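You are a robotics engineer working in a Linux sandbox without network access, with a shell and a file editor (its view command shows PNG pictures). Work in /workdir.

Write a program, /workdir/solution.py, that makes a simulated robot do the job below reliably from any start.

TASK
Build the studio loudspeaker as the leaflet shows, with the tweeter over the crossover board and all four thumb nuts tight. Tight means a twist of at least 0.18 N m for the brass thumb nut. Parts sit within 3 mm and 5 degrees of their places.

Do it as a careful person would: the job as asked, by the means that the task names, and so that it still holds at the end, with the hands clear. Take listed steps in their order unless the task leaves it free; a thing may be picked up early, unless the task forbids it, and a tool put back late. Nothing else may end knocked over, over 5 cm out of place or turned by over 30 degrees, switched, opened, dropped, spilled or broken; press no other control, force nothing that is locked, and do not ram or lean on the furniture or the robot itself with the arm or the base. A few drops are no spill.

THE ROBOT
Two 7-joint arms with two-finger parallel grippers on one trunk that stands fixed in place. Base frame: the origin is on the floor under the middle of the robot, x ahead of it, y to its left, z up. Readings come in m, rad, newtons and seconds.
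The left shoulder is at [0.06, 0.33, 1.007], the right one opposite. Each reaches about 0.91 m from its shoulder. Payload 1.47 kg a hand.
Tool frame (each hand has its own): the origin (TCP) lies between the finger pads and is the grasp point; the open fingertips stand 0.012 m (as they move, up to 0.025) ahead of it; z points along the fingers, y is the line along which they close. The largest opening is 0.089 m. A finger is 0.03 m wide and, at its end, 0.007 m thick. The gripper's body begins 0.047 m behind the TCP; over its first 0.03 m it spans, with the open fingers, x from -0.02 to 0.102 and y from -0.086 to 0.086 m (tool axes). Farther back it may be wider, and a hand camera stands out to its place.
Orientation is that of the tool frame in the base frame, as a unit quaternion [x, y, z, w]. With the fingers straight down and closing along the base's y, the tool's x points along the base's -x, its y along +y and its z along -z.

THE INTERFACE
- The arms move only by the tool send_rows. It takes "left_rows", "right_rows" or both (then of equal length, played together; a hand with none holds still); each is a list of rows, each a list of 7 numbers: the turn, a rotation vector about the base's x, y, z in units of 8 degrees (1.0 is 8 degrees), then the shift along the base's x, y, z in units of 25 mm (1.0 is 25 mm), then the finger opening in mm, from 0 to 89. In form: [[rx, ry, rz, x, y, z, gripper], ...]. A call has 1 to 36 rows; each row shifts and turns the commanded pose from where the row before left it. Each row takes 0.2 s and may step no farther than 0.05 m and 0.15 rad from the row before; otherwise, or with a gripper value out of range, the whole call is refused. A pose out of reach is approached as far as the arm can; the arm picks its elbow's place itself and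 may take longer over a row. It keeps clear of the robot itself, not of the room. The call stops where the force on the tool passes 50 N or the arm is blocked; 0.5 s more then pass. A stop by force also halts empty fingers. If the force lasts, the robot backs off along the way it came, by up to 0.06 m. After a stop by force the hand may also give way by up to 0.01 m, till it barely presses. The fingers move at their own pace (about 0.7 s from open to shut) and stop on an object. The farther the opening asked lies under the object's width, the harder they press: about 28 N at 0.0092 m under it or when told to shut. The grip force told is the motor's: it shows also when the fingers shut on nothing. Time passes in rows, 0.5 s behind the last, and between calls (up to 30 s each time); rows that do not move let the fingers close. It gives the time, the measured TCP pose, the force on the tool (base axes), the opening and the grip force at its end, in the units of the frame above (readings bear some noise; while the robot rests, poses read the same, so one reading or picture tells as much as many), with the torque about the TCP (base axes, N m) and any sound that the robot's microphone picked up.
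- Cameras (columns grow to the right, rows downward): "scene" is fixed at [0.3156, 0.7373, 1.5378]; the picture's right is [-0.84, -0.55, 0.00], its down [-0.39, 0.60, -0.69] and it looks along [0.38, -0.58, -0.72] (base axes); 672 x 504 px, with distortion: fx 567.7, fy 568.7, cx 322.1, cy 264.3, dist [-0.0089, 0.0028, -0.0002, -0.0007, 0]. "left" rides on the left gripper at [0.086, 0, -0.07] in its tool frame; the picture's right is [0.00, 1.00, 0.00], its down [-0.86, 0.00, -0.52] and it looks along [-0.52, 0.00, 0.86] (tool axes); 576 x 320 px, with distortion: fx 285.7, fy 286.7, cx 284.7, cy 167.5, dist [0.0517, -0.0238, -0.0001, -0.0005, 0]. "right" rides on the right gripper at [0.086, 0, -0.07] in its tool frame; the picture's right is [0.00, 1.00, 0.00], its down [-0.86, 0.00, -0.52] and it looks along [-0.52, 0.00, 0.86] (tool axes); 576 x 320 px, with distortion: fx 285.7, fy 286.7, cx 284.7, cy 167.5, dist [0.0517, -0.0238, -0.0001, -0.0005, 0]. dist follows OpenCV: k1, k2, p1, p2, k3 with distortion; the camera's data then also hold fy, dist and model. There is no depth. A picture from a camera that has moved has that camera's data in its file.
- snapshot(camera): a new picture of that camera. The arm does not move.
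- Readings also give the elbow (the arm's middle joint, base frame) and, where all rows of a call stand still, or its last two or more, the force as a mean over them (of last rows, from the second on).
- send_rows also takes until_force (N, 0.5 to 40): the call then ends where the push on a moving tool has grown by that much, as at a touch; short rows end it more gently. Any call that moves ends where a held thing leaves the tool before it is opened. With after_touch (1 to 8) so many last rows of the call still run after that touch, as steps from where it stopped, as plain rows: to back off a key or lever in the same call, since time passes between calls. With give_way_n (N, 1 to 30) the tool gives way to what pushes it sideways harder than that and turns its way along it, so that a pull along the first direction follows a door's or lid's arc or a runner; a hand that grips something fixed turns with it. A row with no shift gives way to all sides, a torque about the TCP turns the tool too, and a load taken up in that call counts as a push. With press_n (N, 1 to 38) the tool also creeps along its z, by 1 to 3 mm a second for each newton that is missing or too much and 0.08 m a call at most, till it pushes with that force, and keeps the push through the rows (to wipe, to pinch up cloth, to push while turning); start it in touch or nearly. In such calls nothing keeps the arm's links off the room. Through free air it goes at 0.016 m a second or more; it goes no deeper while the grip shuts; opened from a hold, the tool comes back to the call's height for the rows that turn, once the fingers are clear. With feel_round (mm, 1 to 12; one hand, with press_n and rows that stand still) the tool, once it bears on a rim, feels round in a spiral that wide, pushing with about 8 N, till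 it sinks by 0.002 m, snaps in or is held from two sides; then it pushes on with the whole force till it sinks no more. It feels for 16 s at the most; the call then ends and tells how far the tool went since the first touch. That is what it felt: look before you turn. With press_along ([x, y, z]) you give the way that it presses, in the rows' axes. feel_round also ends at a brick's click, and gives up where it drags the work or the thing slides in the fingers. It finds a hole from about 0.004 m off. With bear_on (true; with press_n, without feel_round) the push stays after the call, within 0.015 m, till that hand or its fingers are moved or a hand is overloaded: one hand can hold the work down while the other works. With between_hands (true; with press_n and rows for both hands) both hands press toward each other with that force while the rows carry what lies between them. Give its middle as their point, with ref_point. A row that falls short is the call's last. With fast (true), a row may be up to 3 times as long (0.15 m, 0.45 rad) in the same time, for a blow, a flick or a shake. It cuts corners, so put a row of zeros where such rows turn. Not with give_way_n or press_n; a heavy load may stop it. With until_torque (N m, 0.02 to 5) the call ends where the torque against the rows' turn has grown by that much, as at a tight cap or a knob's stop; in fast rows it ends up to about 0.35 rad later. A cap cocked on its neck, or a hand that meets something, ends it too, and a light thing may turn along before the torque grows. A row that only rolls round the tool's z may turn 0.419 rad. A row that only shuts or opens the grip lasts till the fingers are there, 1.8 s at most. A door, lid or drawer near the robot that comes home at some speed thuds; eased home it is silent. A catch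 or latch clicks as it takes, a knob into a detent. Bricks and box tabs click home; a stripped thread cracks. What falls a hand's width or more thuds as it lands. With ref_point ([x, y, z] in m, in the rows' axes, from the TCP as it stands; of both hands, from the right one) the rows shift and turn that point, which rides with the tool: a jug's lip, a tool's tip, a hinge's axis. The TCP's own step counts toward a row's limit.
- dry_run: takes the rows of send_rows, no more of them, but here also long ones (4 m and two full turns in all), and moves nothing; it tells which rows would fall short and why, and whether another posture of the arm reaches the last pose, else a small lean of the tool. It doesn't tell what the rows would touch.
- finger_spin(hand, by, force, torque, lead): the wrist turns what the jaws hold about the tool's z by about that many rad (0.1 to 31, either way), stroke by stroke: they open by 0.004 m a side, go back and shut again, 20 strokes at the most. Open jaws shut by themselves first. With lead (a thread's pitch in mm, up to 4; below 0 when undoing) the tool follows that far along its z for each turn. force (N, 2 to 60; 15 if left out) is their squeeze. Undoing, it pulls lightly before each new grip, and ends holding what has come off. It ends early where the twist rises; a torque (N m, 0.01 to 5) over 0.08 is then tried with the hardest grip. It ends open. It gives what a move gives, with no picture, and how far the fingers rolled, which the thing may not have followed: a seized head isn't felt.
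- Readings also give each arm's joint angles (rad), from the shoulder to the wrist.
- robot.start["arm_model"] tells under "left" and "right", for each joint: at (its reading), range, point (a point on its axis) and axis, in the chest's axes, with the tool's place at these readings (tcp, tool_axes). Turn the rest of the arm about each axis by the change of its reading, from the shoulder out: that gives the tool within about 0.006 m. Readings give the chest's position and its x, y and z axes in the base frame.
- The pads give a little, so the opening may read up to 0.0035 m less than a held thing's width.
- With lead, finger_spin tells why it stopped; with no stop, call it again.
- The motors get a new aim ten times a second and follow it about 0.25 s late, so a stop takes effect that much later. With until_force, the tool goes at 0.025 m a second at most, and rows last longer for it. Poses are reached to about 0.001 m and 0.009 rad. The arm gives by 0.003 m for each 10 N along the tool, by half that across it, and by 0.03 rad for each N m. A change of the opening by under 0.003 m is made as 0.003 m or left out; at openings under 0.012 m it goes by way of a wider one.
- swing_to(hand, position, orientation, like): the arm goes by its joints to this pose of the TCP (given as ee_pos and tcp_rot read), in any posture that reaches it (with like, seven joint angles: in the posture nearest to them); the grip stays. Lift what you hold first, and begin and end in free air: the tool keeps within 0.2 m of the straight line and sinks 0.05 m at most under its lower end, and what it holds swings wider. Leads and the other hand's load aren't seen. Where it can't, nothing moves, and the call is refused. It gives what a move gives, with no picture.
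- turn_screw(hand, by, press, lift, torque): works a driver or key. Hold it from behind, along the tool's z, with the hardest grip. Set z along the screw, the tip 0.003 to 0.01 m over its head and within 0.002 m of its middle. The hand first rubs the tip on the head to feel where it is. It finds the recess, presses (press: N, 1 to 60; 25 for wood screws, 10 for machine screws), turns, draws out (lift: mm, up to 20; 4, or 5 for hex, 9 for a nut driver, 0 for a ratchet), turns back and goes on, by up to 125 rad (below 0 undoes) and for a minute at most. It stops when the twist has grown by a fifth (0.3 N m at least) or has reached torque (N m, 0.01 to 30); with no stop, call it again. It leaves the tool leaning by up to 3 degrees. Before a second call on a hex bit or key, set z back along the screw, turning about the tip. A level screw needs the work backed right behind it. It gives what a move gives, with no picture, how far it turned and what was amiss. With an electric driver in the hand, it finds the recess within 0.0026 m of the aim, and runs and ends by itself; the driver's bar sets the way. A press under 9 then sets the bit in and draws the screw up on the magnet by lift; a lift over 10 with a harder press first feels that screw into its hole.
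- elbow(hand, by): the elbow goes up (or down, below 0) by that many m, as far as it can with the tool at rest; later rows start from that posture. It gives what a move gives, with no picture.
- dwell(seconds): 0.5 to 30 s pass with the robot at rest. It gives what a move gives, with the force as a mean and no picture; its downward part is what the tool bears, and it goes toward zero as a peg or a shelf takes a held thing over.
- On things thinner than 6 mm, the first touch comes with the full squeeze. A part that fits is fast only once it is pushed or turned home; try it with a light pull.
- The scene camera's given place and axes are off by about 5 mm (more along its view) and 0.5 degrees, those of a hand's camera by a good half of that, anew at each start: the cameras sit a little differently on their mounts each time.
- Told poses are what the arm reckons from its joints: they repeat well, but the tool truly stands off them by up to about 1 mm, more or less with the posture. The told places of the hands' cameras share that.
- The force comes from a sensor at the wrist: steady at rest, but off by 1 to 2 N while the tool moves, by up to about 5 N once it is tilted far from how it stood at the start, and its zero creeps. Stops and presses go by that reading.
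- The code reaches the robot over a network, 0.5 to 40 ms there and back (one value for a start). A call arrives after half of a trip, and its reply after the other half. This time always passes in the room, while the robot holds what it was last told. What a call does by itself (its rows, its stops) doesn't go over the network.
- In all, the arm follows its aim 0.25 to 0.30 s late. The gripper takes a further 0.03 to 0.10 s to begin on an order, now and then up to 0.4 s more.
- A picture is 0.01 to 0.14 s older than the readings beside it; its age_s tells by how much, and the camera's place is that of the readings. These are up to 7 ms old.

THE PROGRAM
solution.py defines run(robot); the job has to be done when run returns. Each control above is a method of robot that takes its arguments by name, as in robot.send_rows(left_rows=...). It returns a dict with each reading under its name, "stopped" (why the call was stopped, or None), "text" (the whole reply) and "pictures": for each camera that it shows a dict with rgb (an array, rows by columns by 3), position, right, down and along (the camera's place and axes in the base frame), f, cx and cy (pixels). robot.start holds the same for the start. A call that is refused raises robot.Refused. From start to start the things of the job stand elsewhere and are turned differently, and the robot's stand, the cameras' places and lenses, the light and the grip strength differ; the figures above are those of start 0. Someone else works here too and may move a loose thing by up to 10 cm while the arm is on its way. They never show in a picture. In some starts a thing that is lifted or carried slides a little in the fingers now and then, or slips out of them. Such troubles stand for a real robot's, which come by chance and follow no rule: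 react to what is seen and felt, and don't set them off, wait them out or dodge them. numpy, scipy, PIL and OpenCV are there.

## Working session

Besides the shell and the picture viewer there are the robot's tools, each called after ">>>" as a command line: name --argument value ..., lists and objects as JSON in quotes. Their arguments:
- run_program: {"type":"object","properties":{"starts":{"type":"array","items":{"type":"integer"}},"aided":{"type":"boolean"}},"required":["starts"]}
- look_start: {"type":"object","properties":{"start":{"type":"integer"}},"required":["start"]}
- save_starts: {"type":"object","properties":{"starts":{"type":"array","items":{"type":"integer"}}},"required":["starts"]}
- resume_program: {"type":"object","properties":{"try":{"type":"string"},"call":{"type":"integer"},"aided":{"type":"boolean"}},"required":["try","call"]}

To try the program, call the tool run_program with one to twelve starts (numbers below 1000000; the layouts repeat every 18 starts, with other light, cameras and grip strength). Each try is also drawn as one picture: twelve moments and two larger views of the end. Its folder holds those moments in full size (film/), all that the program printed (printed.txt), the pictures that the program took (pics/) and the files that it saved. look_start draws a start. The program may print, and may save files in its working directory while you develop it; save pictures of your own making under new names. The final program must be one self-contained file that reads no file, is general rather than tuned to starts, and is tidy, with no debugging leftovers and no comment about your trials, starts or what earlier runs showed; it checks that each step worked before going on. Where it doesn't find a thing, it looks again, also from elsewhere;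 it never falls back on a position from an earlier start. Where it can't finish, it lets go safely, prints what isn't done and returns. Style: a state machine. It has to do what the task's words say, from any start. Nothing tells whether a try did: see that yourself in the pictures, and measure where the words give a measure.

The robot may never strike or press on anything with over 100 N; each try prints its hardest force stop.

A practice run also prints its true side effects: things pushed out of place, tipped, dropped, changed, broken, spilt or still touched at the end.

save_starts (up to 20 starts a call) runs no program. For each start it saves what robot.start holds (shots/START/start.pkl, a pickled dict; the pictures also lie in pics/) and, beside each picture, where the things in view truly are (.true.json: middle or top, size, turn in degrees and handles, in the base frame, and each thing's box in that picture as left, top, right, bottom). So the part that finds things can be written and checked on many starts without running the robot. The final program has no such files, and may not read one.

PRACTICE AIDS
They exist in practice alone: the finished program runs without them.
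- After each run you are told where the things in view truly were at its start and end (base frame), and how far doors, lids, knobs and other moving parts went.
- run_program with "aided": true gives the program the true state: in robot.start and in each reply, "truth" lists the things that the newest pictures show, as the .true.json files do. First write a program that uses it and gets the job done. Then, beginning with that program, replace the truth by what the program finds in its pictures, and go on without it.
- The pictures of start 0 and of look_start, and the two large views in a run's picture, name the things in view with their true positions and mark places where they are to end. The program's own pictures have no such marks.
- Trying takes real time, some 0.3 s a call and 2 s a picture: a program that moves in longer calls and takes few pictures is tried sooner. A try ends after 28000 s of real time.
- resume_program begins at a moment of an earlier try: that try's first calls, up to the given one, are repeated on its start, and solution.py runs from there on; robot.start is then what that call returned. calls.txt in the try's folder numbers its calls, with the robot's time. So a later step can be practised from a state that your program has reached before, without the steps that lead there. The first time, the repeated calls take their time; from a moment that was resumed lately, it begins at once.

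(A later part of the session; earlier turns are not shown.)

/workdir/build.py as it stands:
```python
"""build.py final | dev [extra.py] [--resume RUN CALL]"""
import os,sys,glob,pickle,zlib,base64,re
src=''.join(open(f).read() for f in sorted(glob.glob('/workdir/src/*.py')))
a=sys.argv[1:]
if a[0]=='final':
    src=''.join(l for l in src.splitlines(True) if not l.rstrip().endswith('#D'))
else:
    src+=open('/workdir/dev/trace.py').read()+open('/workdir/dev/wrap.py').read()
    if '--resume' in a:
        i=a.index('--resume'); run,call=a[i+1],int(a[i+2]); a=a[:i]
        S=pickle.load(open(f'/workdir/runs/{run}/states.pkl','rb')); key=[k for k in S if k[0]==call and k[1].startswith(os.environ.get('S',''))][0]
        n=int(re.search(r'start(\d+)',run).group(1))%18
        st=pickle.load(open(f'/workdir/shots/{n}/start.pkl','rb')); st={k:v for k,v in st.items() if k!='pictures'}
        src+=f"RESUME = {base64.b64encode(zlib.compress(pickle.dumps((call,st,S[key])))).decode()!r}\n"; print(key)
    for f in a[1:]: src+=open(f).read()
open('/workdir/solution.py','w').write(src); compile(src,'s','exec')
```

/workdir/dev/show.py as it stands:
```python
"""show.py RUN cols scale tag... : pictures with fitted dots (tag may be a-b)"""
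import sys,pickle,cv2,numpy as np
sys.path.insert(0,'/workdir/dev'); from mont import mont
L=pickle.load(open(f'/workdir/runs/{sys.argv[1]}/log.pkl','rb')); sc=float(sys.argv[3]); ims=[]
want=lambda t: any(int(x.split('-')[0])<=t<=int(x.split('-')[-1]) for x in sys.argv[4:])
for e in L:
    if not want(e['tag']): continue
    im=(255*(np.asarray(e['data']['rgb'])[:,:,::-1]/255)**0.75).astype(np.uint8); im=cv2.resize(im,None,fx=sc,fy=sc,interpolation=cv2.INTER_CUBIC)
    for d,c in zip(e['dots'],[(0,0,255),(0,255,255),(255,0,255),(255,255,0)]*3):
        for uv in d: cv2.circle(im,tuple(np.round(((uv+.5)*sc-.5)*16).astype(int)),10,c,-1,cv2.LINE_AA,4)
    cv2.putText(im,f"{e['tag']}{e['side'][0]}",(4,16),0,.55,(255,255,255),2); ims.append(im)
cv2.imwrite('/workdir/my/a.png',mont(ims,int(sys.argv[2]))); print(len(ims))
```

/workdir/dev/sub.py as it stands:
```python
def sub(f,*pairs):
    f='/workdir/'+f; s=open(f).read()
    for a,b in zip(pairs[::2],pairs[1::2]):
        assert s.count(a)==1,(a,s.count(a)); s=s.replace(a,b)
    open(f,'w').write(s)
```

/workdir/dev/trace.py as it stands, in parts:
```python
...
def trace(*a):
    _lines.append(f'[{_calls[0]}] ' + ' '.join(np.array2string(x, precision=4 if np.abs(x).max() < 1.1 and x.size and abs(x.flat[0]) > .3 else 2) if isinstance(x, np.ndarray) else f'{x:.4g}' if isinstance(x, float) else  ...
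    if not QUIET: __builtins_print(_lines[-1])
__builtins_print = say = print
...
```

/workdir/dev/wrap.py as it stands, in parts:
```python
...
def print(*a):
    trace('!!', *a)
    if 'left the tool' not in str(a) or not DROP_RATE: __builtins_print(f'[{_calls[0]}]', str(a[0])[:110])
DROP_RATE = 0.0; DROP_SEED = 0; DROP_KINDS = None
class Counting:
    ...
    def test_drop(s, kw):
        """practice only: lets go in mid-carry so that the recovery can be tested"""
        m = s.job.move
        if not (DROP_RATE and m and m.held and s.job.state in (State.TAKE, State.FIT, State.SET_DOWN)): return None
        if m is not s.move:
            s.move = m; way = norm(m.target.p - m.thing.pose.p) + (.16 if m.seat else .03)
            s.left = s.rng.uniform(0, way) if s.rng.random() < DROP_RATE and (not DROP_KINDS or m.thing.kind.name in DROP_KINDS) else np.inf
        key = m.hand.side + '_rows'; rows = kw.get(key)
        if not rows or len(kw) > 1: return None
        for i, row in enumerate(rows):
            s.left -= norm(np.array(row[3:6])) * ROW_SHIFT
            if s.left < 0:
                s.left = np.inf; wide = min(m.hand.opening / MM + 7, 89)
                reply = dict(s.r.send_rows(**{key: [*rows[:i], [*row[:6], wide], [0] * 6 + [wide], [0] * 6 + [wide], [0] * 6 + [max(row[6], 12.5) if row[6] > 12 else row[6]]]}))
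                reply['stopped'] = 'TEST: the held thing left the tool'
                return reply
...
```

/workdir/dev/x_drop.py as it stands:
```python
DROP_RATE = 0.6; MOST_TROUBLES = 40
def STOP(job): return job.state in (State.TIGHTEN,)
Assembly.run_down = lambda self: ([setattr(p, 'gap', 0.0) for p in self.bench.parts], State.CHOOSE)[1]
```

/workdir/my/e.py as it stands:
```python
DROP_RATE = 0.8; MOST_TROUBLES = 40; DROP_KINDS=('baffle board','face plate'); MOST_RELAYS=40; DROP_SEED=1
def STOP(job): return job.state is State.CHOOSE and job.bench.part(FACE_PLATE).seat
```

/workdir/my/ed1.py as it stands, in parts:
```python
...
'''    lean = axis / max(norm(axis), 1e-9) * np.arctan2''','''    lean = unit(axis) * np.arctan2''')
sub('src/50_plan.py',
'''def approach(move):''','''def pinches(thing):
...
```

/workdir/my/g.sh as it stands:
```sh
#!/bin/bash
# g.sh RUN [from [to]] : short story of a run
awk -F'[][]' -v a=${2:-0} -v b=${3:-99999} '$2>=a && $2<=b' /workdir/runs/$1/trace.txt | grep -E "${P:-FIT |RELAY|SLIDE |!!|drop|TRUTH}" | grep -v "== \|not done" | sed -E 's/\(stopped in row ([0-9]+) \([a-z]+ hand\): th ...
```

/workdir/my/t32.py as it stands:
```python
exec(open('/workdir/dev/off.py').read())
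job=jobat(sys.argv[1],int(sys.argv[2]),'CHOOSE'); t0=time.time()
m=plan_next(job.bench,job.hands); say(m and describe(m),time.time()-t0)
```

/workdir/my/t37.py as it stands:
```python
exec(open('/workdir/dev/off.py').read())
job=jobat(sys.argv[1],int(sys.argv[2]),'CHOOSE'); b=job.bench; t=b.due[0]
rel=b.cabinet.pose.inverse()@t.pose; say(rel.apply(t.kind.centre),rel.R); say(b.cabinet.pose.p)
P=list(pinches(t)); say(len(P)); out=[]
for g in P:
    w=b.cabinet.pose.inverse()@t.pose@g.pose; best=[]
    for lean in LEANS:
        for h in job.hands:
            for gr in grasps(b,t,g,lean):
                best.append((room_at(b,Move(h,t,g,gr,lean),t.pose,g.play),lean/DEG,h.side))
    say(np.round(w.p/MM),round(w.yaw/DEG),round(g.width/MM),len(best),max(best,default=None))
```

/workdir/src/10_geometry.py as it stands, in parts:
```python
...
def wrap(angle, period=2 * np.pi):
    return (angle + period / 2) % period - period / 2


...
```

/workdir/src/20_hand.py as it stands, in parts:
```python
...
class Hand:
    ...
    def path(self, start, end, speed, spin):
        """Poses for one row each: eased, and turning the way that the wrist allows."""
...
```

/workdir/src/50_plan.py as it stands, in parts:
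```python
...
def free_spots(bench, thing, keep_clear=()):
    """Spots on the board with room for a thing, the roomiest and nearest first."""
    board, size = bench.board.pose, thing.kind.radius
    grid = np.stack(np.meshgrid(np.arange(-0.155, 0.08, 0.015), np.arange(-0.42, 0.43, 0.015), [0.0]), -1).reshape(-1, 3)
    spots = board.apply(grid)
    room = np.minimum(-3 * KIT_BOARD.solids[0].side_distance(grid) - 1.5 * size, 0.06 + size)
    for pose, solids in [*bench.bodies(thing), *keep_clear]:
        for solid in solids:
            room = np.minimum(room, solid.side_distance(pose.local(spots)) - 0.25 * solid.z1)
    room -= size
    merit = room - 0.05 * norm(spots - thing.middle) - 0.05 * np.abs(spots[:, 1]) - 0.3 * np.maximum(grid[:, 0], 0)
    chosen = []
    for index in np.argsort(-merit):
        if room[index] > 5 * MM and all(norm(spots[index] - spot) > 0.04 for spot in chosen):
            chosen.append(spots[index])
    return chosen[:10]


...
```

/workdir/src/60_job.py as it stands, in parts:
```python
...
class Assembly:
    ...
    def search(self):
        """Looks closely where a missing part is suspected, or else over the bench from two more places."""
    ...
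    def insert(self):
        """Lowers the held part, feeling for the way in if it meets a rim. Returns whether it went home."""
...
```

```bash
cd /workdir && python3 - <<'E'
import sys; sys.path.insert(0,'/workdir/dev')
from sub import sub
sub('src/50_plan.py','np.arange(-0.155, 0.08, 0.015)','np.arange(-0.155, 0.13, 0.015)')
sub('dev/wrap.py',
'''    if 'left the tool' not in str(a) or not DROP_RATE: __builtins_print(f'[{_calls[0]}]', str(a[0])[:110])''',
'''    key = str(a[0])[:110 if 'not done' not in a[0] else 8]; _said[key] = _said.get(key, 0) + 1
    if ('slipped out' not in key or not DROP_RATE) and _said[key] < (2 if key == 'not done' else 4): __builtins_print(f'[{_calls[0]}]', str(a[0])[:110])
    if _said[key] > 3 and 'slipped out' not in key and key != 'not done': raise StopIteration
_said = {}''',
'''s.left = s.rng.uniform(0, way) if''','''s.left = s.rng.uniform(0, way) * (s.rng.random() if DROP_EARLY else 1) if''',
'''DROP_RATE = 0.0;''','''DROP_EARLY = False; DROP_RATE = 0.0;''')
E
OMP_NUM_THREADS=1 timeout 250 python3 my/t32.py 031_start61 212; echo 'DROP_RATE = 0; MOST_TROUBLES = 40
def STOP(job): return job.bench.part(CROSSOVER).seat and job.state is State.CHOOSE' > my/e.py; S=CHOOSE python3 build.py dev my/e.py --resume 031_start61 212
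```

```text
RELAY damping block (0.629,0.093,t42) left gP58 h5/0>h105/17 ease 5.6 to (0.768,0.031,t25) 2.3369369506835938
(212, 'CHOOSE')
```

>>> resume_program --try "031_start61" --call 212 --aided true

```text
start 61: the program ran to its end; ended at 700 s after 115 calls; force stops 0; side effects: none; picture: runs/032_start61/film.png
truly, at the start (base frame, m): crossover board middle [0.563, 0.27, 0.769], turned -90.0 degrees; damping block middle [0.527, -0.097, 0.767], turned -116.0 degrees; baffle board middle [0.735, 0.345, 0.774], turned -90.0 degrees; woofer middle [0.565, 0.41, 0.784], turned -90.0 degrees; tweeter middle [0.612, -0.201, 0.769], turned 146.0 degrees; bass port tube middle [0.828, 0.185, 0.78], turned -175.0 degrees; loudspeaker face plate middle [0.735, -0.205, 0.772], turned -90.0 degrees; brass thumb nut middle [0.58, 0.033, 0.761], turned -46.0 degrees; brass thumb nut middle [0.482, -0.237, 0.761], turned -70.0 degrees; brass thumb nut middle [0.485, -0.188, 0.761], turned 123.0 degrees; brass thumb nut middle [0.508, 0.039, 0.761], turned 94.0 degrees; loudspeaker kit board middle [0.655, 0.07, 0.754], turned -90.0 degrees; loudspeaker cabinet middle [0.717, 0.07, 0.814], turned -90.0 degrees
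truly, at the end (base frame, m): crossover board middle [0.607, -0.015, 0.781], turned -88.0 degrees; damping block middle [0.603, 0.081, 0.779], turned 92.0 degrees; baffle board middle [0.735, 0.345, 0.774], turned -90.0 degrees; woofer middle [0.565, 0.41, 0.784], turned -90.0 degrees; tweeter middle [0.612, -0.201, 0.769], turned 146.0 degrees; bass port tube middle [0.828, 0.185, 0.78], turned -175.0 degrees; loudspeaker face plate middle [0.735, -0.205, 0.772], turned -90.0 degrees; brass thumb nut middle [0.545, -0.154, 0.761], turned -69.0 degrees; brass thumb nut middle [0.482, -0.237, 0.761], turned -70.0 degrees; brass thumb nut middle [0.485, -0.188, 0.761], turned 123.0 degrees; brass thumb nut middle [0.547, -0.304, 0.761], turned 50.0 degrees; loudspeaker cabinet middle [0.605, 0.037, 0.814], turned -88.0 degrees; loudspeaker kit board middle [0.655, 0.07, 0.754], turned -90.0 degrees; cassette pack middle [0.725, -0.7, 0.775], turned -87.0 degrees; effects pedal box middle [0.637, -0.72, 0.764], turned -94.0 degrees; address label middle [0.87, -0.66, 0.815], turned -90.0 degrees
[224] set_down: the held thing has slipped out
calls 327 pics 27 cpu 16
```

```bash
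cd /workdir && P=. W=170 my/g.sh 032_start61 | head -60
```

```text
[212] RELAY damping block (0.629,0.093,t42) left gP58 h5/0>h105/17 ease 5.6 to (0.768,0.031,t25)
[214] look again 0.96 0.96 146 [-0.588 0.3286 -0.0288] -0.44 ERR [-0.2 -0.6 -1.1] t139
[217] look again 0.86 0.86 288 [ 0.23 -0.05 -0.08] -0.06 ERR [ 0.1 -0.6 -1.2] t139
[221] grip 0.0588 27.9 [ 0. -0.1 0.3] [ 0.28 -0.39 0.03] [ 0.504 0.654 -0.175]
[222] carry 78 83 96 99 99 82 34 27
[224] ~ send_rows stopped in row 22 (left hand): the held thing left the tool; the commanded pose is now the measured one | 
[224] !! set_down: the held thing has slipped out
[236] drop damping block [0.7702 0.0249 0.7668] truth [0.765, 0.036, 0.767], 180)]
[236] found R 0.9 [0.7657 0.0344 0.7505] 0 ERR [ 0.7 -1.6 -1.5] t180
[236] SLIDE cabinet (0.616,0.036,t0) right g0 h92/0>h92/0 ease 12.7 to (0.601,0.038,t0)
[239] look again 0.92 0.92 547 [-0.3209 0.4689 0.1891] -0.11 ERR [-0.6 -0.2 0.1] t0
[242] look again 0.78 0.64 925 [ 0.21 -0.11 -0.07] -0.03 ERR [-0.3 -0.3 0.1] t0
[246] grip 0.012 27.8 [-0.8 -0.4 0.5] [ 0.21 -0.26 0.02] [0.583 0.616 0.065]
[247] slid None [5.9 0.3 0.2]
[252] look again 0.82 0.82 545 [-0.9861 -0.48 0.1547] -0.04 ERR [-0.6 -0.2 0.2] t0
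[252] RELAY damping block (0.766,0.034,t0) left g0 h-60/24>h-30/24 ease 1.9 to (0.756,0.115,t0)
[255] look again 1 1 130 [-0.3247 0.0481 0.0006] 0.12 ERR [ 0.4 -1.6 -1.5] t180
[258] look again 0.95 0.91 234 [ 0.17 -0.18 -0.01] 0.07 ERR [ 0.6 -1.8 -1.5] t180
[261] grip 0.056 27.8 [-0.2 0.1 1. ] [ 0.36 -0.87 1.24] [0.319 1.033 0.028]
[262] carry 24 24 34
[265] load 0.47 57 [ 0.04 -0.08 0. ] [ 0. -0. -0.04]
[265] load 0.73 63 [-0.76 0.04 2.71] [-0.01 0.17 0.04]
[265] SLID ERR [ 0.9 -1.5 -1.9] t180
[267] set down 0.0003 [-0.2 0.1 0.3]
[272] look again 0.85 0.85 130 [ 0.14 0.14 -0.05] -0.31 ERR [ 1.4 -1.7 -0.3] t180
[272] FIT damping block (0.756,0.115,t0) left g0 h-30/8>h2/8 ease 9.2 to (0.603,0.081,t0)
[274] look again 0.85 0.85 142 [ 0.11 0.14 -0.04] 0.13 ERR [ 1.5 -1.5 -0.3] t180
[277] look again 0.77 0.71 304 [-0.04 -0.14 -0.19] -0.02 ERR [ 1.4 -1.7 -0.5] t180
[280] grip 0.056 27.4 [0. 0.5 0.6] [ 0.26 -0.31 0.46] [ 0.394 1.031 -0.194]
[281] carry 81 135 135 135 142
[284] load 0.54 83 [-0. -0.01 -0. ] [ 0. 0. -0.03]
[284] load 0.54 83 [-0.1 0. 0.15] [ 0. 0.2 -0.04] ERR [ 1.4 -0.9 0.3] t180
[284] work 0.8 503 [ 1.09 -0.44 -2.04] -0.13 ERR [ 0.5 -0.6 -1.8] t0
[284] align [ 0.93 -0.78 -119.11] [ 0.01 -0. 0.26]
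[287] load 0.24 42 [-0. -0. 0.] [ 0. -0. -0.]
[287] load 0.91 44 [-0.35 0.03 1.91] [-0. -0.21 0.04]
[287] SLID ERR [ 1. -0.5 -2.3] t180
[287] work 0.68 625 [0.01 0.12 0.17] 0.03 ERR [ 0.5 -0.5 -1.7] t0
[287] align [ 0.22 -0.03 0.59] [ 0.01 -0.21 0.33]
[288] short by 2.113 [-0.1 0.2 0.1] [-0.02 -0.27]
[298] work 0.75 1759 [-0.27 0.03 0.16] -0.04 ERR [ 0.2 -0.5 -1.5] t0
[298] check 0.78 344 [-0.3331 -0.7411 -0.0732] [-0.07 0.18 0.04] ERR [ 0.8 -1.2 -1.6] t180 ERR [ 0.8 -1.2 -1.6] t180 ERR [ 0.8 -1.2 -1.6] t180
[298] FIT crossover board (0.565,0.270,t0) left g0 h-75/0>h-73/0 ease 11.2 to (0.607,-0.015,t0)
[300] look again 0.89 0.89 190 [-1. -1.12 -0.32] 0.13 ERR [ 0.8 -1.4 -0.6] t0
[303] look again 0.9 0.87 374 [ 0.09 0.27 -1.02] 0.09 ERR [ 0.9 -1.1 -1.6] t0
[306] grip 0.0332 28 [-0.4 0. 0.4] [ 0.712 -0.4148 0.1626] [ 0.689 0.447 -0.592]
[307] carry 12 31 62 116 134 134 134 134 134 134
[309] load 0.88 144 [-0.18 -0.61 -0.08] [ 0. 0.12 -0.24]
[309] load 0.92 145 [-0.28 -0.41 -0.21] [ 0.15 0.85 -0.13] ERR [-0. -0.3 -1.6] t0
[309] work 0.72 425 [0.02 0.13 0.13] 0.07 ERR [ 0.2 -0.3 -1.4] t0
[309] align [ -1.38 0.01 -113.78] [-0.09 -0.24 -0.05]
[316] load 0.87 90 [ 0.03 -0.15 0.03] [0. 0. 0.]
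[316] load 0.96 90 [ 0.09 -0.25 0.16] [0.13 0.26 0.09] ERR [ 0.4 -0.7 -1.3] t0
[316] work 0.64 670 [ 0.1 -0.15 -0.21] -0.1 ERR [ 0.3 -0.5 -1.6] t0
[316] align [ 0.18 0.14 -0.26] [ 0.07 -0.21 -0.15]
[317] short by 0.05631 [0. 0.5 0.1] [ 1.0217 -0.1426]
[327] work 0.65 1649 [ 0.16 -0.12 0.25] 0.03 ERR [ 0.5 -0.6 -1.3] t0
[327] check 0.78 498 [ 0.8821 -0.367 0.0842] [ 0.02 -0.05 -0.21] ERR [ 0.8 -0.9 -1.2] t0 ERR [ 0.8 -0.9 -1.2] t0 ERR [ 0.8 -0.9 -1.2] t0
```

```bash
cd /workdir && echo "DROP_EARLY = True; DROP_SEED = 1" | cat dev/x_drop.py - > dev/x_early.py && python3 build.py dev dev/x_early.py
```

```text
(no output)
```

>>> run_program --starts '[63,64,65,66,67,68]' --aided true

```text
start 63: the program ran to its end; ended at 1477 s after 620 calls; force stops 0; side effects: none; picture: runs/033_start63/film.png
truly, at the start (base frame, m): crossover board middle [0.55, 0.186, 0.769], turned 57.0 degrees; damping block middle [0.536, -0.21, 0.767], turned -149.0 degrees; baffle board middle [0.735, 0.245, 0.774], turned -90.0 degrees; woofer middle [0.571, 0.4, 0.784], turned 121.0 degrees; tweeter middle [0.52, -0.368, 0.769], turned 81.0 degrees; bass port tube middle [0.509, -0.048, 0.78], turned 145.0 degrees; loudspeaker face plate middle [0.735, -0.305, 0.772], turned -90.0 degrees; brass thumb nut middle [0.506, 0.012, 0.761], turned -139.0 degrees; brass thumb nut middle [0.592, -0.301, 0.761], turned -39.0 degrees; brass thumb nut middle [0.516, 0.282, 0.761], turned -111.0 degrees; brass thumb nut middle [0.6, 0.01, 0.761], turned 33.0 degrees; loudspeaker kit board middle [0.655, -0.03, 0.754], turned -90.0 degrees; loudspeaker cabinet middle [0.717, -0.03, 0.814], turned -90.0 degrees
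truly, at the end (base frame, m): crossover board middle [0.634, -0.098, 0.781], turned 90.0 degrees; damping block middle [0.634, -0.003, 0.779], turned -90.0 degrees; baffle board middle [0.715, 0.08, 0.848], turned -117.0 degrees; woofer middle [0.571, 0.4, 0.784], turned 121.0 degrees; tweeter middle [0.52, -0.368, 0.769], turned 81.0 degrees; bass port tube middle [0.509, -0.048, 0.78], turned 145.0 degrees; loudspeaker face plate middle [0.735, -0.305, 0.772], turned -90.0 degrees; brass thumb nut middle [0.592, -0.301, 0.761], turned -39.0 degrees; brass thumb nut middle [0.516, 0.282, 0.761], turned -111.0 degrees; loudspeaker cabinet middle [0.634, -0.047, 0.814], turned -90.0 degrees; loudspeaker kit board middle [0.655, -0.03, 0.754], turned -90.0 degrees; loudspeaker leaflet middle [0.999, -0.097, 0.873], turned -84.0 degrees; cassette pack middle [0.725, -0.8, 0.775], turned -87.0 degrees; effects pedal box middle [0.637, -0.82, 0.764], turned -94.0 degrees
[396] take: the fingers met something on their way to the baffle board
[472] take: the left arm did not get where it was sent (it fell short)
[524] take: the left arm did not get where it was sent (it fell short)
[540] take: the left arm did not get where it was sent (it fell short)
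calls 620 pics 181 cpu 414

start 64: the program ran to its end; ended at 1890 s after 957 calls; force stops 0; side effects: none; picture: runs/033_start64/film.png
truly, at the start (base frame, m): crossover board middle [0.546, 0.111, 0.769], turned 76.0 degrees; damping block middle [0.614, -0.362, 0.767], turned -176.0 degrees; baffle board middle [0.735, 0.195, 0.774], turned -90.0 degrees; woofer middle [0.589, 0.333, 0.784], turned 83.0 degrees; tweeter middle [0.522, -0.354, 0.769], turned -6.0 degrees; bass port tube middle [0.488, 0.3, 0.78], turned 61.0 degrees; loudspeaker face plate middle [0.735, -0.355, 0.772], turned -90.0 degrees; brass thumb nut middle [0.56, -0.217, 0.761], turned -163.0 degrees; brass thumb nut middle [0.527, -0.085, 0.761], turned -62.0 degrees; brass thumb nut middle [0.549, -0.136, 0.761], turned 165.0 degrees; brass thumb nut middle [0.826, -0.102, 0.761], turned -108.0 degrees; loudspeaker kit board middle [0.655, -0.08, 0.754], turned -90.0 degrees
truly, at the end (base frame, m): crossover board middle [0.61, -0.183, 0.781], turned 90.0 degrees; damping block middle [0.611, -0.087, 0.779], turned -90.0 degrees; baffle board middle [0.611, -0.131, 0.844], turned -90.0 degrees; woofer middle [0.612, -0.093, 0.842], turned 53.0 degrees; tweeter middle [0.562, -0.351, 0.769], turned 26.0 degrees; loudspeaker face plate middle [0.735, -0.355, 0.772], turned -90.0 degrees; brass thumb nut middle [0.593, -0.471, 0.761], turned -142.0 degrees; brass thumb nut middle [0.502, 0.039, 0.761], turned -24.0 degrees; brass thumb nut middle [0.532, -0.47, 0.761], turned 90.0 degrees; brass thumb nut middle [0.621, 0.054, 0.761], turned -137.0 degrees; loudspeaker cabinet middle [0.61, -0.131, 0.814], turned -90.0 degrees; loudspeaker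 kit board middle [0.655, -0.08, 0.754], turned -90.0 degrees; blue patch lead middle [0.805, 0.539, 0.743]; blue patch plug middle [0.829, 0.667, 0.747], turned -165.0 degrees
[925] choose: no way to go on was found
[935] choose: no way to go on was found
[946] choose: no way to go on was found
calls 957 pics 255 cpu 404

start 65: the program ran to its end; ended at 2925 s after 1186 calls; force stops 0; side effects: none; picture: runs/033_start65/film.png
truly, at the start (base frame, m): crossover board middle [0.578, 0.242, 0.769], turned 60.0 degrees; damping block middle [0.525, -0.198, 0.767], turned -136.0 degrees; baffle board middle [0.735, 0.295, 0.774], turned -90.0 degrees; woofer middle [0.57, 0.429, 0.784], turned -124.0 degrees; tweeter middle [0.609, -0.348, 0.769], turned -90.0 degrees; bass port tube middle [0.599, 0.107, 0.78], turned -104.0 degrees; loudspeaker face plate middle [0.735, -0.255, 0.772], turned -90.0 degrees; brass thumb nut middle [0.509, 0.154, 0.761], turned 64.0 degrees; brass thumb nut middle [0.509, 0.09, 0.761], turned -52.0 degrees; brass thumb nut middle [0.595, -0.113, 0.761], turned -84.0 degrees; brass thumb nut middle [0.559, -0.009, 0.761], turned 85.0 degrees; loudspeaker kit board middle [0.655, 0.02, 0.754], turned -90.0 degrees; loudspeaker cabinet middle [0.717, 0.02, 0.814], turned -90.0 degrees
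truly, at the end (base frame, m): baffle board middle [0.636, 0.004, 0.844], turned -90.0 degrees; woofer middle [0.636, 0.041, 0.842], turned -169.0 degrees; tweeter middle [0.659, -0.052, 0.847], turned -60.0 degrees; bass port tube middle [0.602, -0.052, 0.836], turned -90.0 degrees; loudspeaker face plate middle [0.668, -0.139, 0.822], turned -78.0 degrees; brass thumb nut middle [0.501, -0.055, 0.761], turned -42.0 degrees; blue patch lead middle [0.805, 0.639, 0.743]; cassette pack middle [0.725, -0.75, 0.775], turned -87.0 degrees; effects pedal box middle [0.637, -0.77, 0.764], turned -94.0 degrees; blue patch plug middle [0.781, 0.767, 0.747], turned -9.0 degrees
[386] fit: the crossover board does not go into its place
[1181] not done: the face plate is not in its place
calls 1186 pics 361 cpu 893

start 66: the program ran to its end; ended at 1596 s after 808 calls; force stops 0; side effects: none; picture: runs/033_start66/film.png
truly, at the start (base frame, m): crossover board middle [0.537, 0.238, 0.769], turned 92.0 degrees; damping block middle [0.531, -0.197, 0.767], turned -58.0 degrees; baffle board middle [0.735, 0.295, 0.774], turned -90.0 degrees; woofer middle [0.578, 0.459, 0.784], turned 86.0 degrees; tweeter middle [0.583, -0.331, 0.769], turned 57.0 degrees; bass port tube middle [0.606, 0.033, 0.78], turned -10.0 degrees; loudspeaker face plate middle [0.735, -0.255, 0.772], turned -90.0 degrees; brass thumb nut middle [0.493, 0.07, 0.761], turned -17.0 degrees; brass thumb nut middle [0.487, -0.093, 0.761], turned -6.0 degrees; brass thumb nut middle [0.598, -0.047, 0.761], turned -148.0 degrees; brass thumb nut middle [0.564, -0.108, 0.761], turned 159.0 degrees
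truly, at the end (base frame, m): baffle board middle [0.652, 0.013, 0.844], turned -90.0 degrees; woofer middle [0.653, 0.05, 0.842], turned 41.0 degrees; tweeter middle [0.675, -0.043, 0.847], turned 78.0 degrees; bass port tube middle [0.619, -0.044, 0.836], turned 94.0 degrees; loudspeaker face plate middle [0.651, 0.012, 0.857], turned -90.0 degrees; brass thumb nut middle [0.595, 0.108, 0.876], turned 9.0 degrees; brass thumb nut middle [0.707, 0.109, 0.876], turned 20.0 degrees; brass thumb nut middle [0.708, -0.083, 0.876], turned 62.0 degrees; brass thumb nut middle [0.596, -0.084, 0.876], turned -171.0 degrees; loudspeaker cabinet middle [0.651, 0.013, 0.814], turned -90.0 degrees; loudspeaker kit board middle [0.655, 0.02, 0.754], turned -90.0 degrees; cassette pack middle [0.725, -0.75, 0.775], turned -87.0 degrees; loudspeaker leaflet middle [0.991, -0.029, 0.873], turned -90.0 degrees; effects pedal box middle [0.637, -0.77, 0.764], turned -94.0 degrees; address label middle [0.87, -0.71, 0.815], turned -90.0 degrees
calls 808 pics 203 cpu 272

start 67: the program ran to its end; ended at 858 s after 444 calls; force stops 0; side effects: none; picture: runs/033_start67/film.png
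truly, at the start (base frame, m): crossover board middle [0.593, 0.307, 0.769], turned 79.0 degrees; damping block middle [0.535, -0.133, 0.767], turned 45.0 degrees; baffle board middle [0.735, 0.395, 0.774], turned -90.0 degrees; woofer middle [0.565, 0.46, 0.784], turned -90.0 degrees; tweeter middle [0.605, -0.29, 0.769], turned -160.0 degrees; bass port tube middle [0.542, 0.058, 0.78], turned -118.0 degrees; loudspeaker face plate middle [0.735, -0.155, 0.772], turned -90.0 degrees; brass thumb nut middle [0.592, 0.126, 0.761], turned -106.0 degrees; brass thumb nut middle [0.481, 0.26, 0.761], turned -156.0 degrees; brass thumb nut middle [0.626, -0.14, 0.761], turned 53.0 degrees; brass thumb nut middle [0.516, 0.204, 0.761], turned -38.0 degrees
truly, at the end (base frame, m): crossover board middle [0.606, 0.031, 0.781], turned 90.0 degrees; baffle board middle [0.734, 0.394, 0.774], turned -89.0 degrees; woofer middle [0.565, 0.46, 0.784], turned -90.0 degrees; tweeter middle [0.605, -0.29, 0.769], turned -160.0 degrees; bass port tube middle [0.6, -0.177, 0.78], turned -140.0 degrees; loudspeaker face plate middle [0.735, -0.155, 0.772], turned -90.0 degrees; brass thumb nut middle [0.517, -0.255, 0.761], turned -136.0 degrees; brass thumb nut middle [0.626, -0.14, 0.761], turned 53.0 degrees; cassette pack middle [0.725, -0.65, 0.775], turned -87.0 degrees; effects pedal box middle [0.637, -0.67, 0.764], turned -94.0 degrees; loudspeaker kit board middle [0.655, 0.12, 0.754], turned -90.0 degrees; address label middle [0.87, -0.61, 0.815], turned -90.0 degrees; loudspeaker cabinet middle [0.606, 0.083, 0.814], turned -90.0 degrees; label feeder middle [0.896, -0.61, 0.777], turned -90.0 degrees; blue patch lead middle [0.805, 0.739, 0.743]
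[412] recover: the left arm did not get where it was sent (it fell short)
[415] recover: the left arm did not get where it was sent (it fell short)
[418] recover: the left arm did not get where it was sent (it fell short)
calls 444 pics 109 cpu 148

start 68: the program ran to its end; ended at 659 s after 302 calls; force stops 0; side effects: none; picture: runs/033_start68/film.png
truly, at the start (base frame, m): crossover board middle [0.563, 0.17, 0.769], turned -90.0 degrees; damping block middle [0.581, -0.254, 0.767], turned 58.0 degrees; baffle board middle [0.735, 0.245, 0.774], turned -90.0 degrees; woofer middle [0.565, 0.31, 0.784], turned -90.0 degrees; tweeter middle [0.6, -0.402, 0.769], turned 19.0 degrees; bass port tube middle [0.517, 0.103, 0.78], turned 93.0 degrees; loudspeaker face plate middle [0.735, -0.305, 0.772], turned -90.0 degrees; brass thumb nut middle [0.636, 0.171, 0.761], turned 87.0 degrees; brass thumb nut middle [0.515, -0.079, 0.761], turned -22.0 degrees; brass thumb nut middle [0.531, -0.139, 0.761], turned 125.0 degrees; brass thumb nut middle [0.61, 0.09, 0.761], turned 69.0 degrees
truly, at the end (base frame, m): crossover board middle [0.563, 0.17, 0.769], turned -90.0 degrees; damping block middle [0.633, -0.193, 0.795], turned 178.0 degrees; baffle board middle [0.735, 0.245, 0.774], turned -90.0 degrees; woofer middle [0.565, 0.31, 0.784], turned -90.0 degrees; tweeter middle [0.6, -0.402, 0.769], turned 19.0 degrees; bass port tube middle [0.517, 0.103, 0.78], turned 93.0 degrees; loudspeaker face plate middle [0.735, -0.305, 0.772], turned -90.0 degrees; brass thumb nut middle [0.636, 0.171, 0.761], turned 87.0 degrees; brass thumb nut middle [0.541, -0.309, 0.761], turned -36.0 degrees; brass thumb nut middle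 [0.512, -0.214, 0.761], turned 108.0 degrees; brass thumb nut middle [0.511, -0.272, 0.761], turned 20.0 degrees; loudspeaker cabinet middle [0.612, -0.056, 0.814], turned -90.0 degrees; loudspeaker kit board middle [0.655, -0.03, 0.754], turned -90.0 degrees; blue patch lead middle [0.805, 0.589, 0.743]; blue patch plug middle [0.781, 0.717, 0.747], turned -9.0 degrees; blue patch plug middle [0.829, 0.717, 0.747], turned -165.0 degrees
[272] choose: no way to go on was found
[282] choose: no way to go on was found
[292] choose: no way to go on was found
calls 302 pics 89 cpu 171
```

```bash
cd /workdir; cat > my/t39.py <<'E'
"""outcome of each drop"""
import glob,re,sys
for f in sorted(glob.glob(f'runs/{sys.argv[1]}*/trace.txt')):
    L=open(f).read().splitlines(); out=[]
    for i,l in enumerate(L):
        if 'slipped out' in l and '!!' in l:
            d=next((x for x in L[i:i+14] if ' drop ' in x),None)
            if d:
                m=re.search(r'drop ([a-z ]+) .*\[\(\[(.*)\], (\d+)\)',d)
                out.append(f"{m.group(1).split()[-1 if 'nut' in m.group(1) else 0][:5]}{'' if m.group(3)=='0' else ':'+m.group(3)}" if m else '?')
    print(f.split('/')[1],len(out),' '.join(out))
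E
python3 my/t39.py 033; export P="FIT |RELAY|SLIDE |!!|drop|found|check|missed|flipped|SLID " W=140; echo 63; my/g.sh 033_start63 360 545 | head -34; echo 64;  my/g.sh 033_start64 880 930; echo 65; my/g.sh 033_start65 340 420;  my/g.sh 033_start65 1060 1190 | head -20; echo 67; my/g.sh 033_start67 385 416; echo 68; my/g.sh 033_start68 225 275
```

```text
033_start63 8 dampi dampi cross baffl:37 baffl:5 baffl:5 baffl:23 baffl:46
033_start64 18 nut nut dampi dampi nut nut tweet:69 dampi dampi dampi cross woofe woofe woofe tweet tweet:180 tweet:180 tweet:180
033_start65 17 bass nut nut nut nut dampi cross cross:11 cross:18 cross:14 cross bass bass bass bass face face:37
033_start66 14 bass bass bass nut cross:63 cross cross baffl tweet face:8 face:8 face:8 face nut
033_start67 9 bass nut nut nut dampi cross cross:22 cross:21 cross:21
033_start68 10 nut nut nut nut nut nut dampi dampi:90 dampi:90 dampi:90
63
[360] drop baffle board [0.731 0.1585 0.767 ] truth [0.739, 0.162, 0.802], 23)]
[360] found F 0.78 [0.7404 0.161 0.796 ] 23 ERR [ 1.4 1.4 -0.5] t23
[360] FIT baffle board (0.740,0.161,t23) left g0 h17/22>h14/7 ease 8.5 to (0.635,-0.046,t0)
[373] !! fit: the held thing has slipped out
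[383] flipped [ 0.08 -0.01 0.39 2.3 1.24 -0.07 -0.8 ]
[387] drop baffle board [0.6968 0.0762 0.767 ] truth [0.715, 0.08, 0.847], 46)]
[387] found F 0.76 [0.7126 0.0772 0.8419] 46 ERR [ 1.1 -0.3 -0.9] t46
[387] RELAY baffle board (0.713,0.077,t46) left g0 h-5/39>h14/45 ease 2.1 to (0.736,0.245,t0)
[396] !! take: the fingers met something on their way to the baffle board
[402] flipped [-0.43 -0.07 0.79 2.34 -1.09 -0.04 0.45]
[408] flipped [ 0.08 0.04 0.38 2.26 1.22 -0.08 -0.8 ]
[412] drop baffle board [0.7139 0.0786 0.767 ] truth [0.715, 0.08, 0.848], 46)]
[412] found F 0.44 [0.7105 0.0823 0.8489] 49 ERR [-0.9 4.9 4.9] t46
[414] flipped [-0.3 -0.07 0.66 2.34 -1.09 -0.02 0.44]
[420] flipped [-0.02 0.03 0.47 2.28 1.12 -0.08 -0.72]
[424] drop baffle board [0.7141 0.0849 0.767 ] truth [0.715, 0.08, 0.848], 46)]
[436] flipped [-1.94 -0.06 2.38 2.23 1.32 -0.04 -0.87]
[440] drop baffle board [0.7157 0.0799 0.767 ] truth [0.715, 0.08, 0.848], 46)]
[440] found F 0.48 [0.7106 0.0818 0.8467] 48 ERR [-0.8 4.4 2.7] t46
[442] flipped [-0.36 -0.08 0.71 2.35 -1.07 -0.04 0.42]
[448] flipped [ 0.01 0.03 0.44 2.28 1.13 -0.08 -0.73]
[452] drop baffle board [0.7142 0.0844 0.767 ] truth [0.715, 0.08, 0.848], 46)]
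[466] drop baffle board [0.7123 0.0776 0.767 ] truth [0.715, 0.08, 0.848], 46)]
[466] found F 0.75 [0.7121 0.0777 0.8419] 46 ERR [ 0.7 0.2 -1.9] t46
[466] RELAY baffle board (0.712,0.078,t46) left g0 h-8/38>h14/38 ease -2.0 to (0.736,0.245,t0)
[472] missed None [ -6.2 -1.86 189.7 ] [-0.13 -0.11 -0.04]
[472] !! take: (it fell short)
[476] flipped [-0.31 -0.05 0.68 2.31 -1.21 -0.02 0.56]
[482] flipped [ 0.1 0.03 0.35 2.28 1.13 -0.08 -0.71]
[486] drop baffle board [0.7137 0.0781 0.767 ] truth [0.715, 0.08, 0.848], 46)]
[486] found F 0.47 [0.7111 0.0813 0.8478] 48 ERR [-0.3 3.9 3.8] t46
[488] flipped [-0.29 -0.07 0.65 2.34 -1.08 -0.03 0.43]
[494] flipped [-0.01 0.03 0.45 2.29 1.08 -0.08 -0.67]
[498] drop baffle board [0.7147 0.0839 0.767 ] truth [0.715, 0.08, 0.848], 46)]
64
[888] drop tweeter [ 0.563 -0.3496 0.7662] truth [0.562, -0.349, 0.769], 180)]
[888] found L 0.81 [ 0.5616 -0.3481 0.7862] 180 ERR [-0.4 0.9 -0.3] t180
[888] RELAY tweeter (0.562,-0.348,t180) right g1 h-0/0>h-0/0 ease 13.6 to (0.561,-0.350,t180)
[906] RELAY tweeter (0.561,-0.350,t180) right g1 h-0/0>h-0/0 ease 13.6 to (0.561,-0.350,t180)
[915] !! take: the held thing has slipped out
[918] SLID ERR [-0.9 0.5 -2.6] t180
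[925] !! choose: no way to go on was found
65
[346] SLID ERR [ 0.3 -1.7 0. ] t0
[352] missed None [-2.2 -1. -4.89] [ 0. 0.14 -0.81]
[360] SLID ERR [-0.3 -3.4 1.1] t2
[367] missed None [-0.6 1.7 -6.84] [ 0.16 0.48 -0.02]
[375] SLID ERR [-0.2 -2.1 0.5] t1
[378] SLID ERR [ 0.4 -1.5 -0.1] t1
[386] !! fit: the crossover board does not go into its place
[387] missed None [-0.7 1.1 -6.21] [ 0.3386 0.6382 -0.0472]
[397] FIT crossover board (0.577,0.240,t0) left g0 h52/0>h-105/0 ease 9.8 to (0.637,-0.047,t0)
[408] !! fit: the held thing has slipped out
[419] drop crossover board [ 0.5727 -0.0065 0.8518] truth [0.568, -0.004, 0.855], 0)]
[419] found R 0.75 [ 0.5683 -0.0025 0.8398] 0 ERR [0.3 1.5 1.8] t0
[419] FIT crossover board (0.568,-0.002,t0) left g0 h-32/0>h-75/0 ease 10.9 to (0.637,-0.047,t0)
[1063] drop face plate [ 0.6664 -0.1336 0.7673] truth [0.668, -0.139, 0.822], 37)]
[1063] found F 0.51 [ 0.6671 -0.1348 0.8204] 35 ERR [-0.2 2.1 1.7] t37
[1071] drop face plate [ 0.6678 -0.1369 0.7673] truth [0.668, -0.139, 0.822], 37)]
[1085] drop face plate [ 0.6684 -0.1374 0.7673] truth [0.668, -0.139, 0.822], 37)]
[1085] found F 0.41 [ 0.6663 -0.1335 0.8166] 33 ERR [-0.9 3.5 -2. ] t37
[1093] drop face plate [ 0.6671 -0.1355 0.7673] truth [0.668, -0.139, 0.822], 37)]
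[1107] drop face plate [ 0.669 -0.1334 0.7673] truth [0.668, -0.139, 0.822], 37)]
[1107] found F 0.48 [ 0.667 -0.1348 0.8206] 35 ERR [-0.2 2.1 1.8] t37
[1115] drop face plate [ 0.6678 -0.1369 0.7673] truth [0.668, -0.139, 0.822], 37)]
[1129] drop face plate [ 0.6679 -0.1346 0.7673] truth [0.668, -0.139, 0.822], 37)]
[1129] found F 0.39 [ 0.6654 -0.1331 0.8152] 32 ERR [-1.7 4. -3.4] t37
[1137] drop face plate [ 0.6663 -0.135 0.7673] truth [0.668, -0.139, 0.822], 37)]
[1151] drop face plate [ 0.6675 -0.1358 0.7673] truth [0.668, -0.139, 0.822], 37)]
[1151] found F 0.39 [ 0.6654 -0.1334 0.815 ] 32 ERR [-1.7 3.7 -3.6] t37
[1159] drop face plate [ 0.6663 -0.1353 0.7673] truth [0.668, -0.139, 0.822], 37)]
[1173] drop face plate [ 0.6675 -0.1358 0.7673] truth [0.668, -0.139, 0.822], 37)]
[1173] found F 0.4 [ 0.6655 -0.1337 0.8154] 32 ERR [-1.6 3.3 -3.2] t37
[1181] drop face plate [ 0.6664 -0.1357 0.7673] truth [0.668, -0.139, 0.822], 37)]
67
[395] check 0.92 489 [-0.2 -0.58 -0.03] [-0.01 -0. -0.06] ERR [ 0.2 -0.8 -1.3] t0 ERR [ 0.2 -0.8 -1.3] t0 ERR [ 0.2 -0.8 -1.3] t0
[395] FIT baffle board (0.735,0.394,t0) left g0 h14/0>h14/0 ease 12.4 to (0.606,0.083,t0)
[408] !! fit: the held thing has slipped out
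[411] missed None [ -0.51 0.18 -16.25] [-0.17 -0.48 -0.37]
[412] missed None [ -2.41 0.38 -13.65] [-0.314 -0.2687 -0.4834]
[412] !! recover: (it fell short)
[414] missed None [ -1.08 -0.88 -15.4 ] [ 0.01 -0.11 0.57]
[415] missed None [ -2.78 -0.58 -12.8 ] [-0. 0. 0.11]
[415] !! recover: (it fell short)
68
[227] drop damping block [ 0.635 -0.1951 0.7679] truth [0.599, -0.229, 0.78], 90)]
[227] found F 0.74 [ 0.5934 -0.2403 0.7815] 90 ERR [0.7 2.3 1.4] t90
[227] RELAY damping block (0.593,-0.240,t90) right gP30 h-25/0>h-15/45 ease 12.5 to (0.769,-0.010,t45)
[238] !! set_down: the held thing has slipped out
[250] drop damping block [ 0.6056 -0.2224 0.7679] truth [0.599, -0.227, 0.78], 90)]
[250] found F 0.73 [ 0.5944 -0.2391 0.781 ] 90 ERR [0.6 2. 1.1] t90
[250] RELAY damping block (0.594,-0.239,t90) right gP30 h-20/0>h-15/45 ease 12.4 to (0.769,-0.010,t45)
[262] !! set_down: the held thing has slipped out
[272] drop damping block [ 0.654 -0.1882 0.7679] truth [0.633, -0.193, 0.795], 90)]
[272] found F 0.75 [ 0.6324 -0.2054 0.7963] 90 ERR [-0.1 2.6 1.3] t90
[272] !! choose: no way to go on was found
```

```bash
cd /workdir && OMP_NUM_THREADS=1 timeout 250 python3 my/t37.py 033_start68 272 | head -30;  P=. W=150 my/g.sh 033_start63 387 397; P=. W=150 my/g.sh 033_start63 466 473;  python3 dev/show.py 033_start68 2 1 265-272; cp my/a.png my/b.png; python3 dev/show.py 033_start63 2 1 388-395; python3 -c "
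import cv2,numpy as np
a=cv2.imread('/workdir/my/a.png');b=cv2.imread('/workdir/my/b.png');cv2.imwrite('/workdir/my/a.png',np.vstack([b[:320],a[:320]]))"
```

```text
[ 0.0207 -0.1375  0.0428] [[ 0.944   0.328   0.0369]
 [-0.0364 -0.0078  0.9993]
 [ 0.328  -0.9447  0.0045]]
[ 0.6117 -0.053   0.7535]
20
[ -22. -136.   55.] -2 30 56 (np.float64(0.0012460821549521734), np.float64(58.00000000000001), 'right')
[ -22. -136.   46.] -2 30 56 (np.float64(0.0008598133447848284), np.float64(58.00000000000001), 'right')
[  -8. -136.   61.] -2 30 56 (np.float64(-0.0015887131099186088), np.float64(8.0), 'left')
[  -8. -136.   52.] -2 30 56 (np.float64(-0.000609255797934131), np.float64(16.0), 'left')
[   6. -137.   66.] -2 30 56 (np.float64(-0.0013442077083813215), np.float64(-24.0), 'right')
[   6. -137.   57.] -2 30 56 (np.float64(-0.00011255045350628103), np.float64(-24.0), 'right')
[  21. -138.   70.] -2 30 56 (np.float64(0.00043313309949029777), np.float64(24.0), 'left')
[  21. -138.   61.] -2 30 56 (np.float64(0.0014168260830085561), np.float64(24.0), 'left')
[  35. -138.   76.] -2 30 56 (np.float64(0.0013013658498646514), np.float64(28.0), 'left')
[  35. -138.   67.] -2 30 56 (np.float64(-0.002979146541544624), np.float64(24.0), 'left')
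[  49. -139.   80.] -2 30 56 (np.float64(0.0011921769544809974), np.float64(24.0), 'right')
[  49. -139.   71.] -2 30 56 (np.float64(-0.0020631032757471844), np.float64(28.0), 'left')
[  63. -139.   81.] -2 30 56 (np.float64(0.0003063427870521711), np.float64(0.0), 'right')
[  63. -139.   72.] -2 30 56 (np.float64(-0.0009433828499776781), np.float64(0.0), 'right')
[  50. -138.   81.] 13 35 56 (np.float64(-0.00037844852968926075), np.float64(32.0), 'left')
[  50. -137.   72.] 13 38 56 (np.float64(7.769676379479513e-05), np.float64(32.0), 'left')
[  64. -136.   72.] 13 35 56 (np.float64(-0.00032556953356969553), np.float64(36.0), 'left')
[  64. -142.   72.] 163 35 56 (np.float64(0.00016508657017962058), np.float64(-8.0), 'right')
[  50. -139.   81.] 163 34 56 (np.float64(-0.000908121234511909), np.float64(-24.0), 'right')
[  50. -140.   72.] 163 38 56 (np.float64(-0.00014911805776939664), np.float64(-24.0), 'right')
[387] drop baffle board [0.6968 0.0762 0.767 ] truth [0.715, 0.08, 0.847], 46)]
[387] found F 0.76 [0.7126 0.0772 0.8419] 46 ERR [ 1.1 -0.3 -0.9] t46
[387] RELAY baffle board (0.713,0.077,t46) left g0 h-5/39>h14/45 ease 2.1 to (0.736,0.245,t0)
[389] look again 0.95 0.95 528 [-0.9243 -0.3553 -0.2743] -0.26 ERR [ 0.2 -0.6 -1.2] t46
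[392] look again 0.84 0.82 812 [0.4257 0.4734 0.9128] 0.16 ERR [ 0.6 -0.1 -0.3] t46
[396] !! take: the fingers met something on their way to the baffle board
[466] drop baffle board [0.7123 0.0776 0.767 ] truth [0.715, 0.08, 0.848], 46)]
[466] found F 0.75 [0.7121 0.0777 0.8419] 46 ERR [ 0.7 0.2 -1.9] t46
[466] RELAY baffle board (0.712,0.078,t46) left g0 h-8/38>h14/38 ease -2.0 to (0.736,0.245,t0)
[466] twisted [-0.98 0.15 1.16 2.08 -0.04 0.47 1.22]
[470] look again 0.93 0.93 525 [-0.15 -0.86 0.52] -0.05 ERR [ 0.5 -0.6 -1.4] t46
[472] missed None [ -6.2 -1.86 189.7 ] [-0.13 -0.11 -0.04]
[472] !! take: (it fell short)
4
2
```

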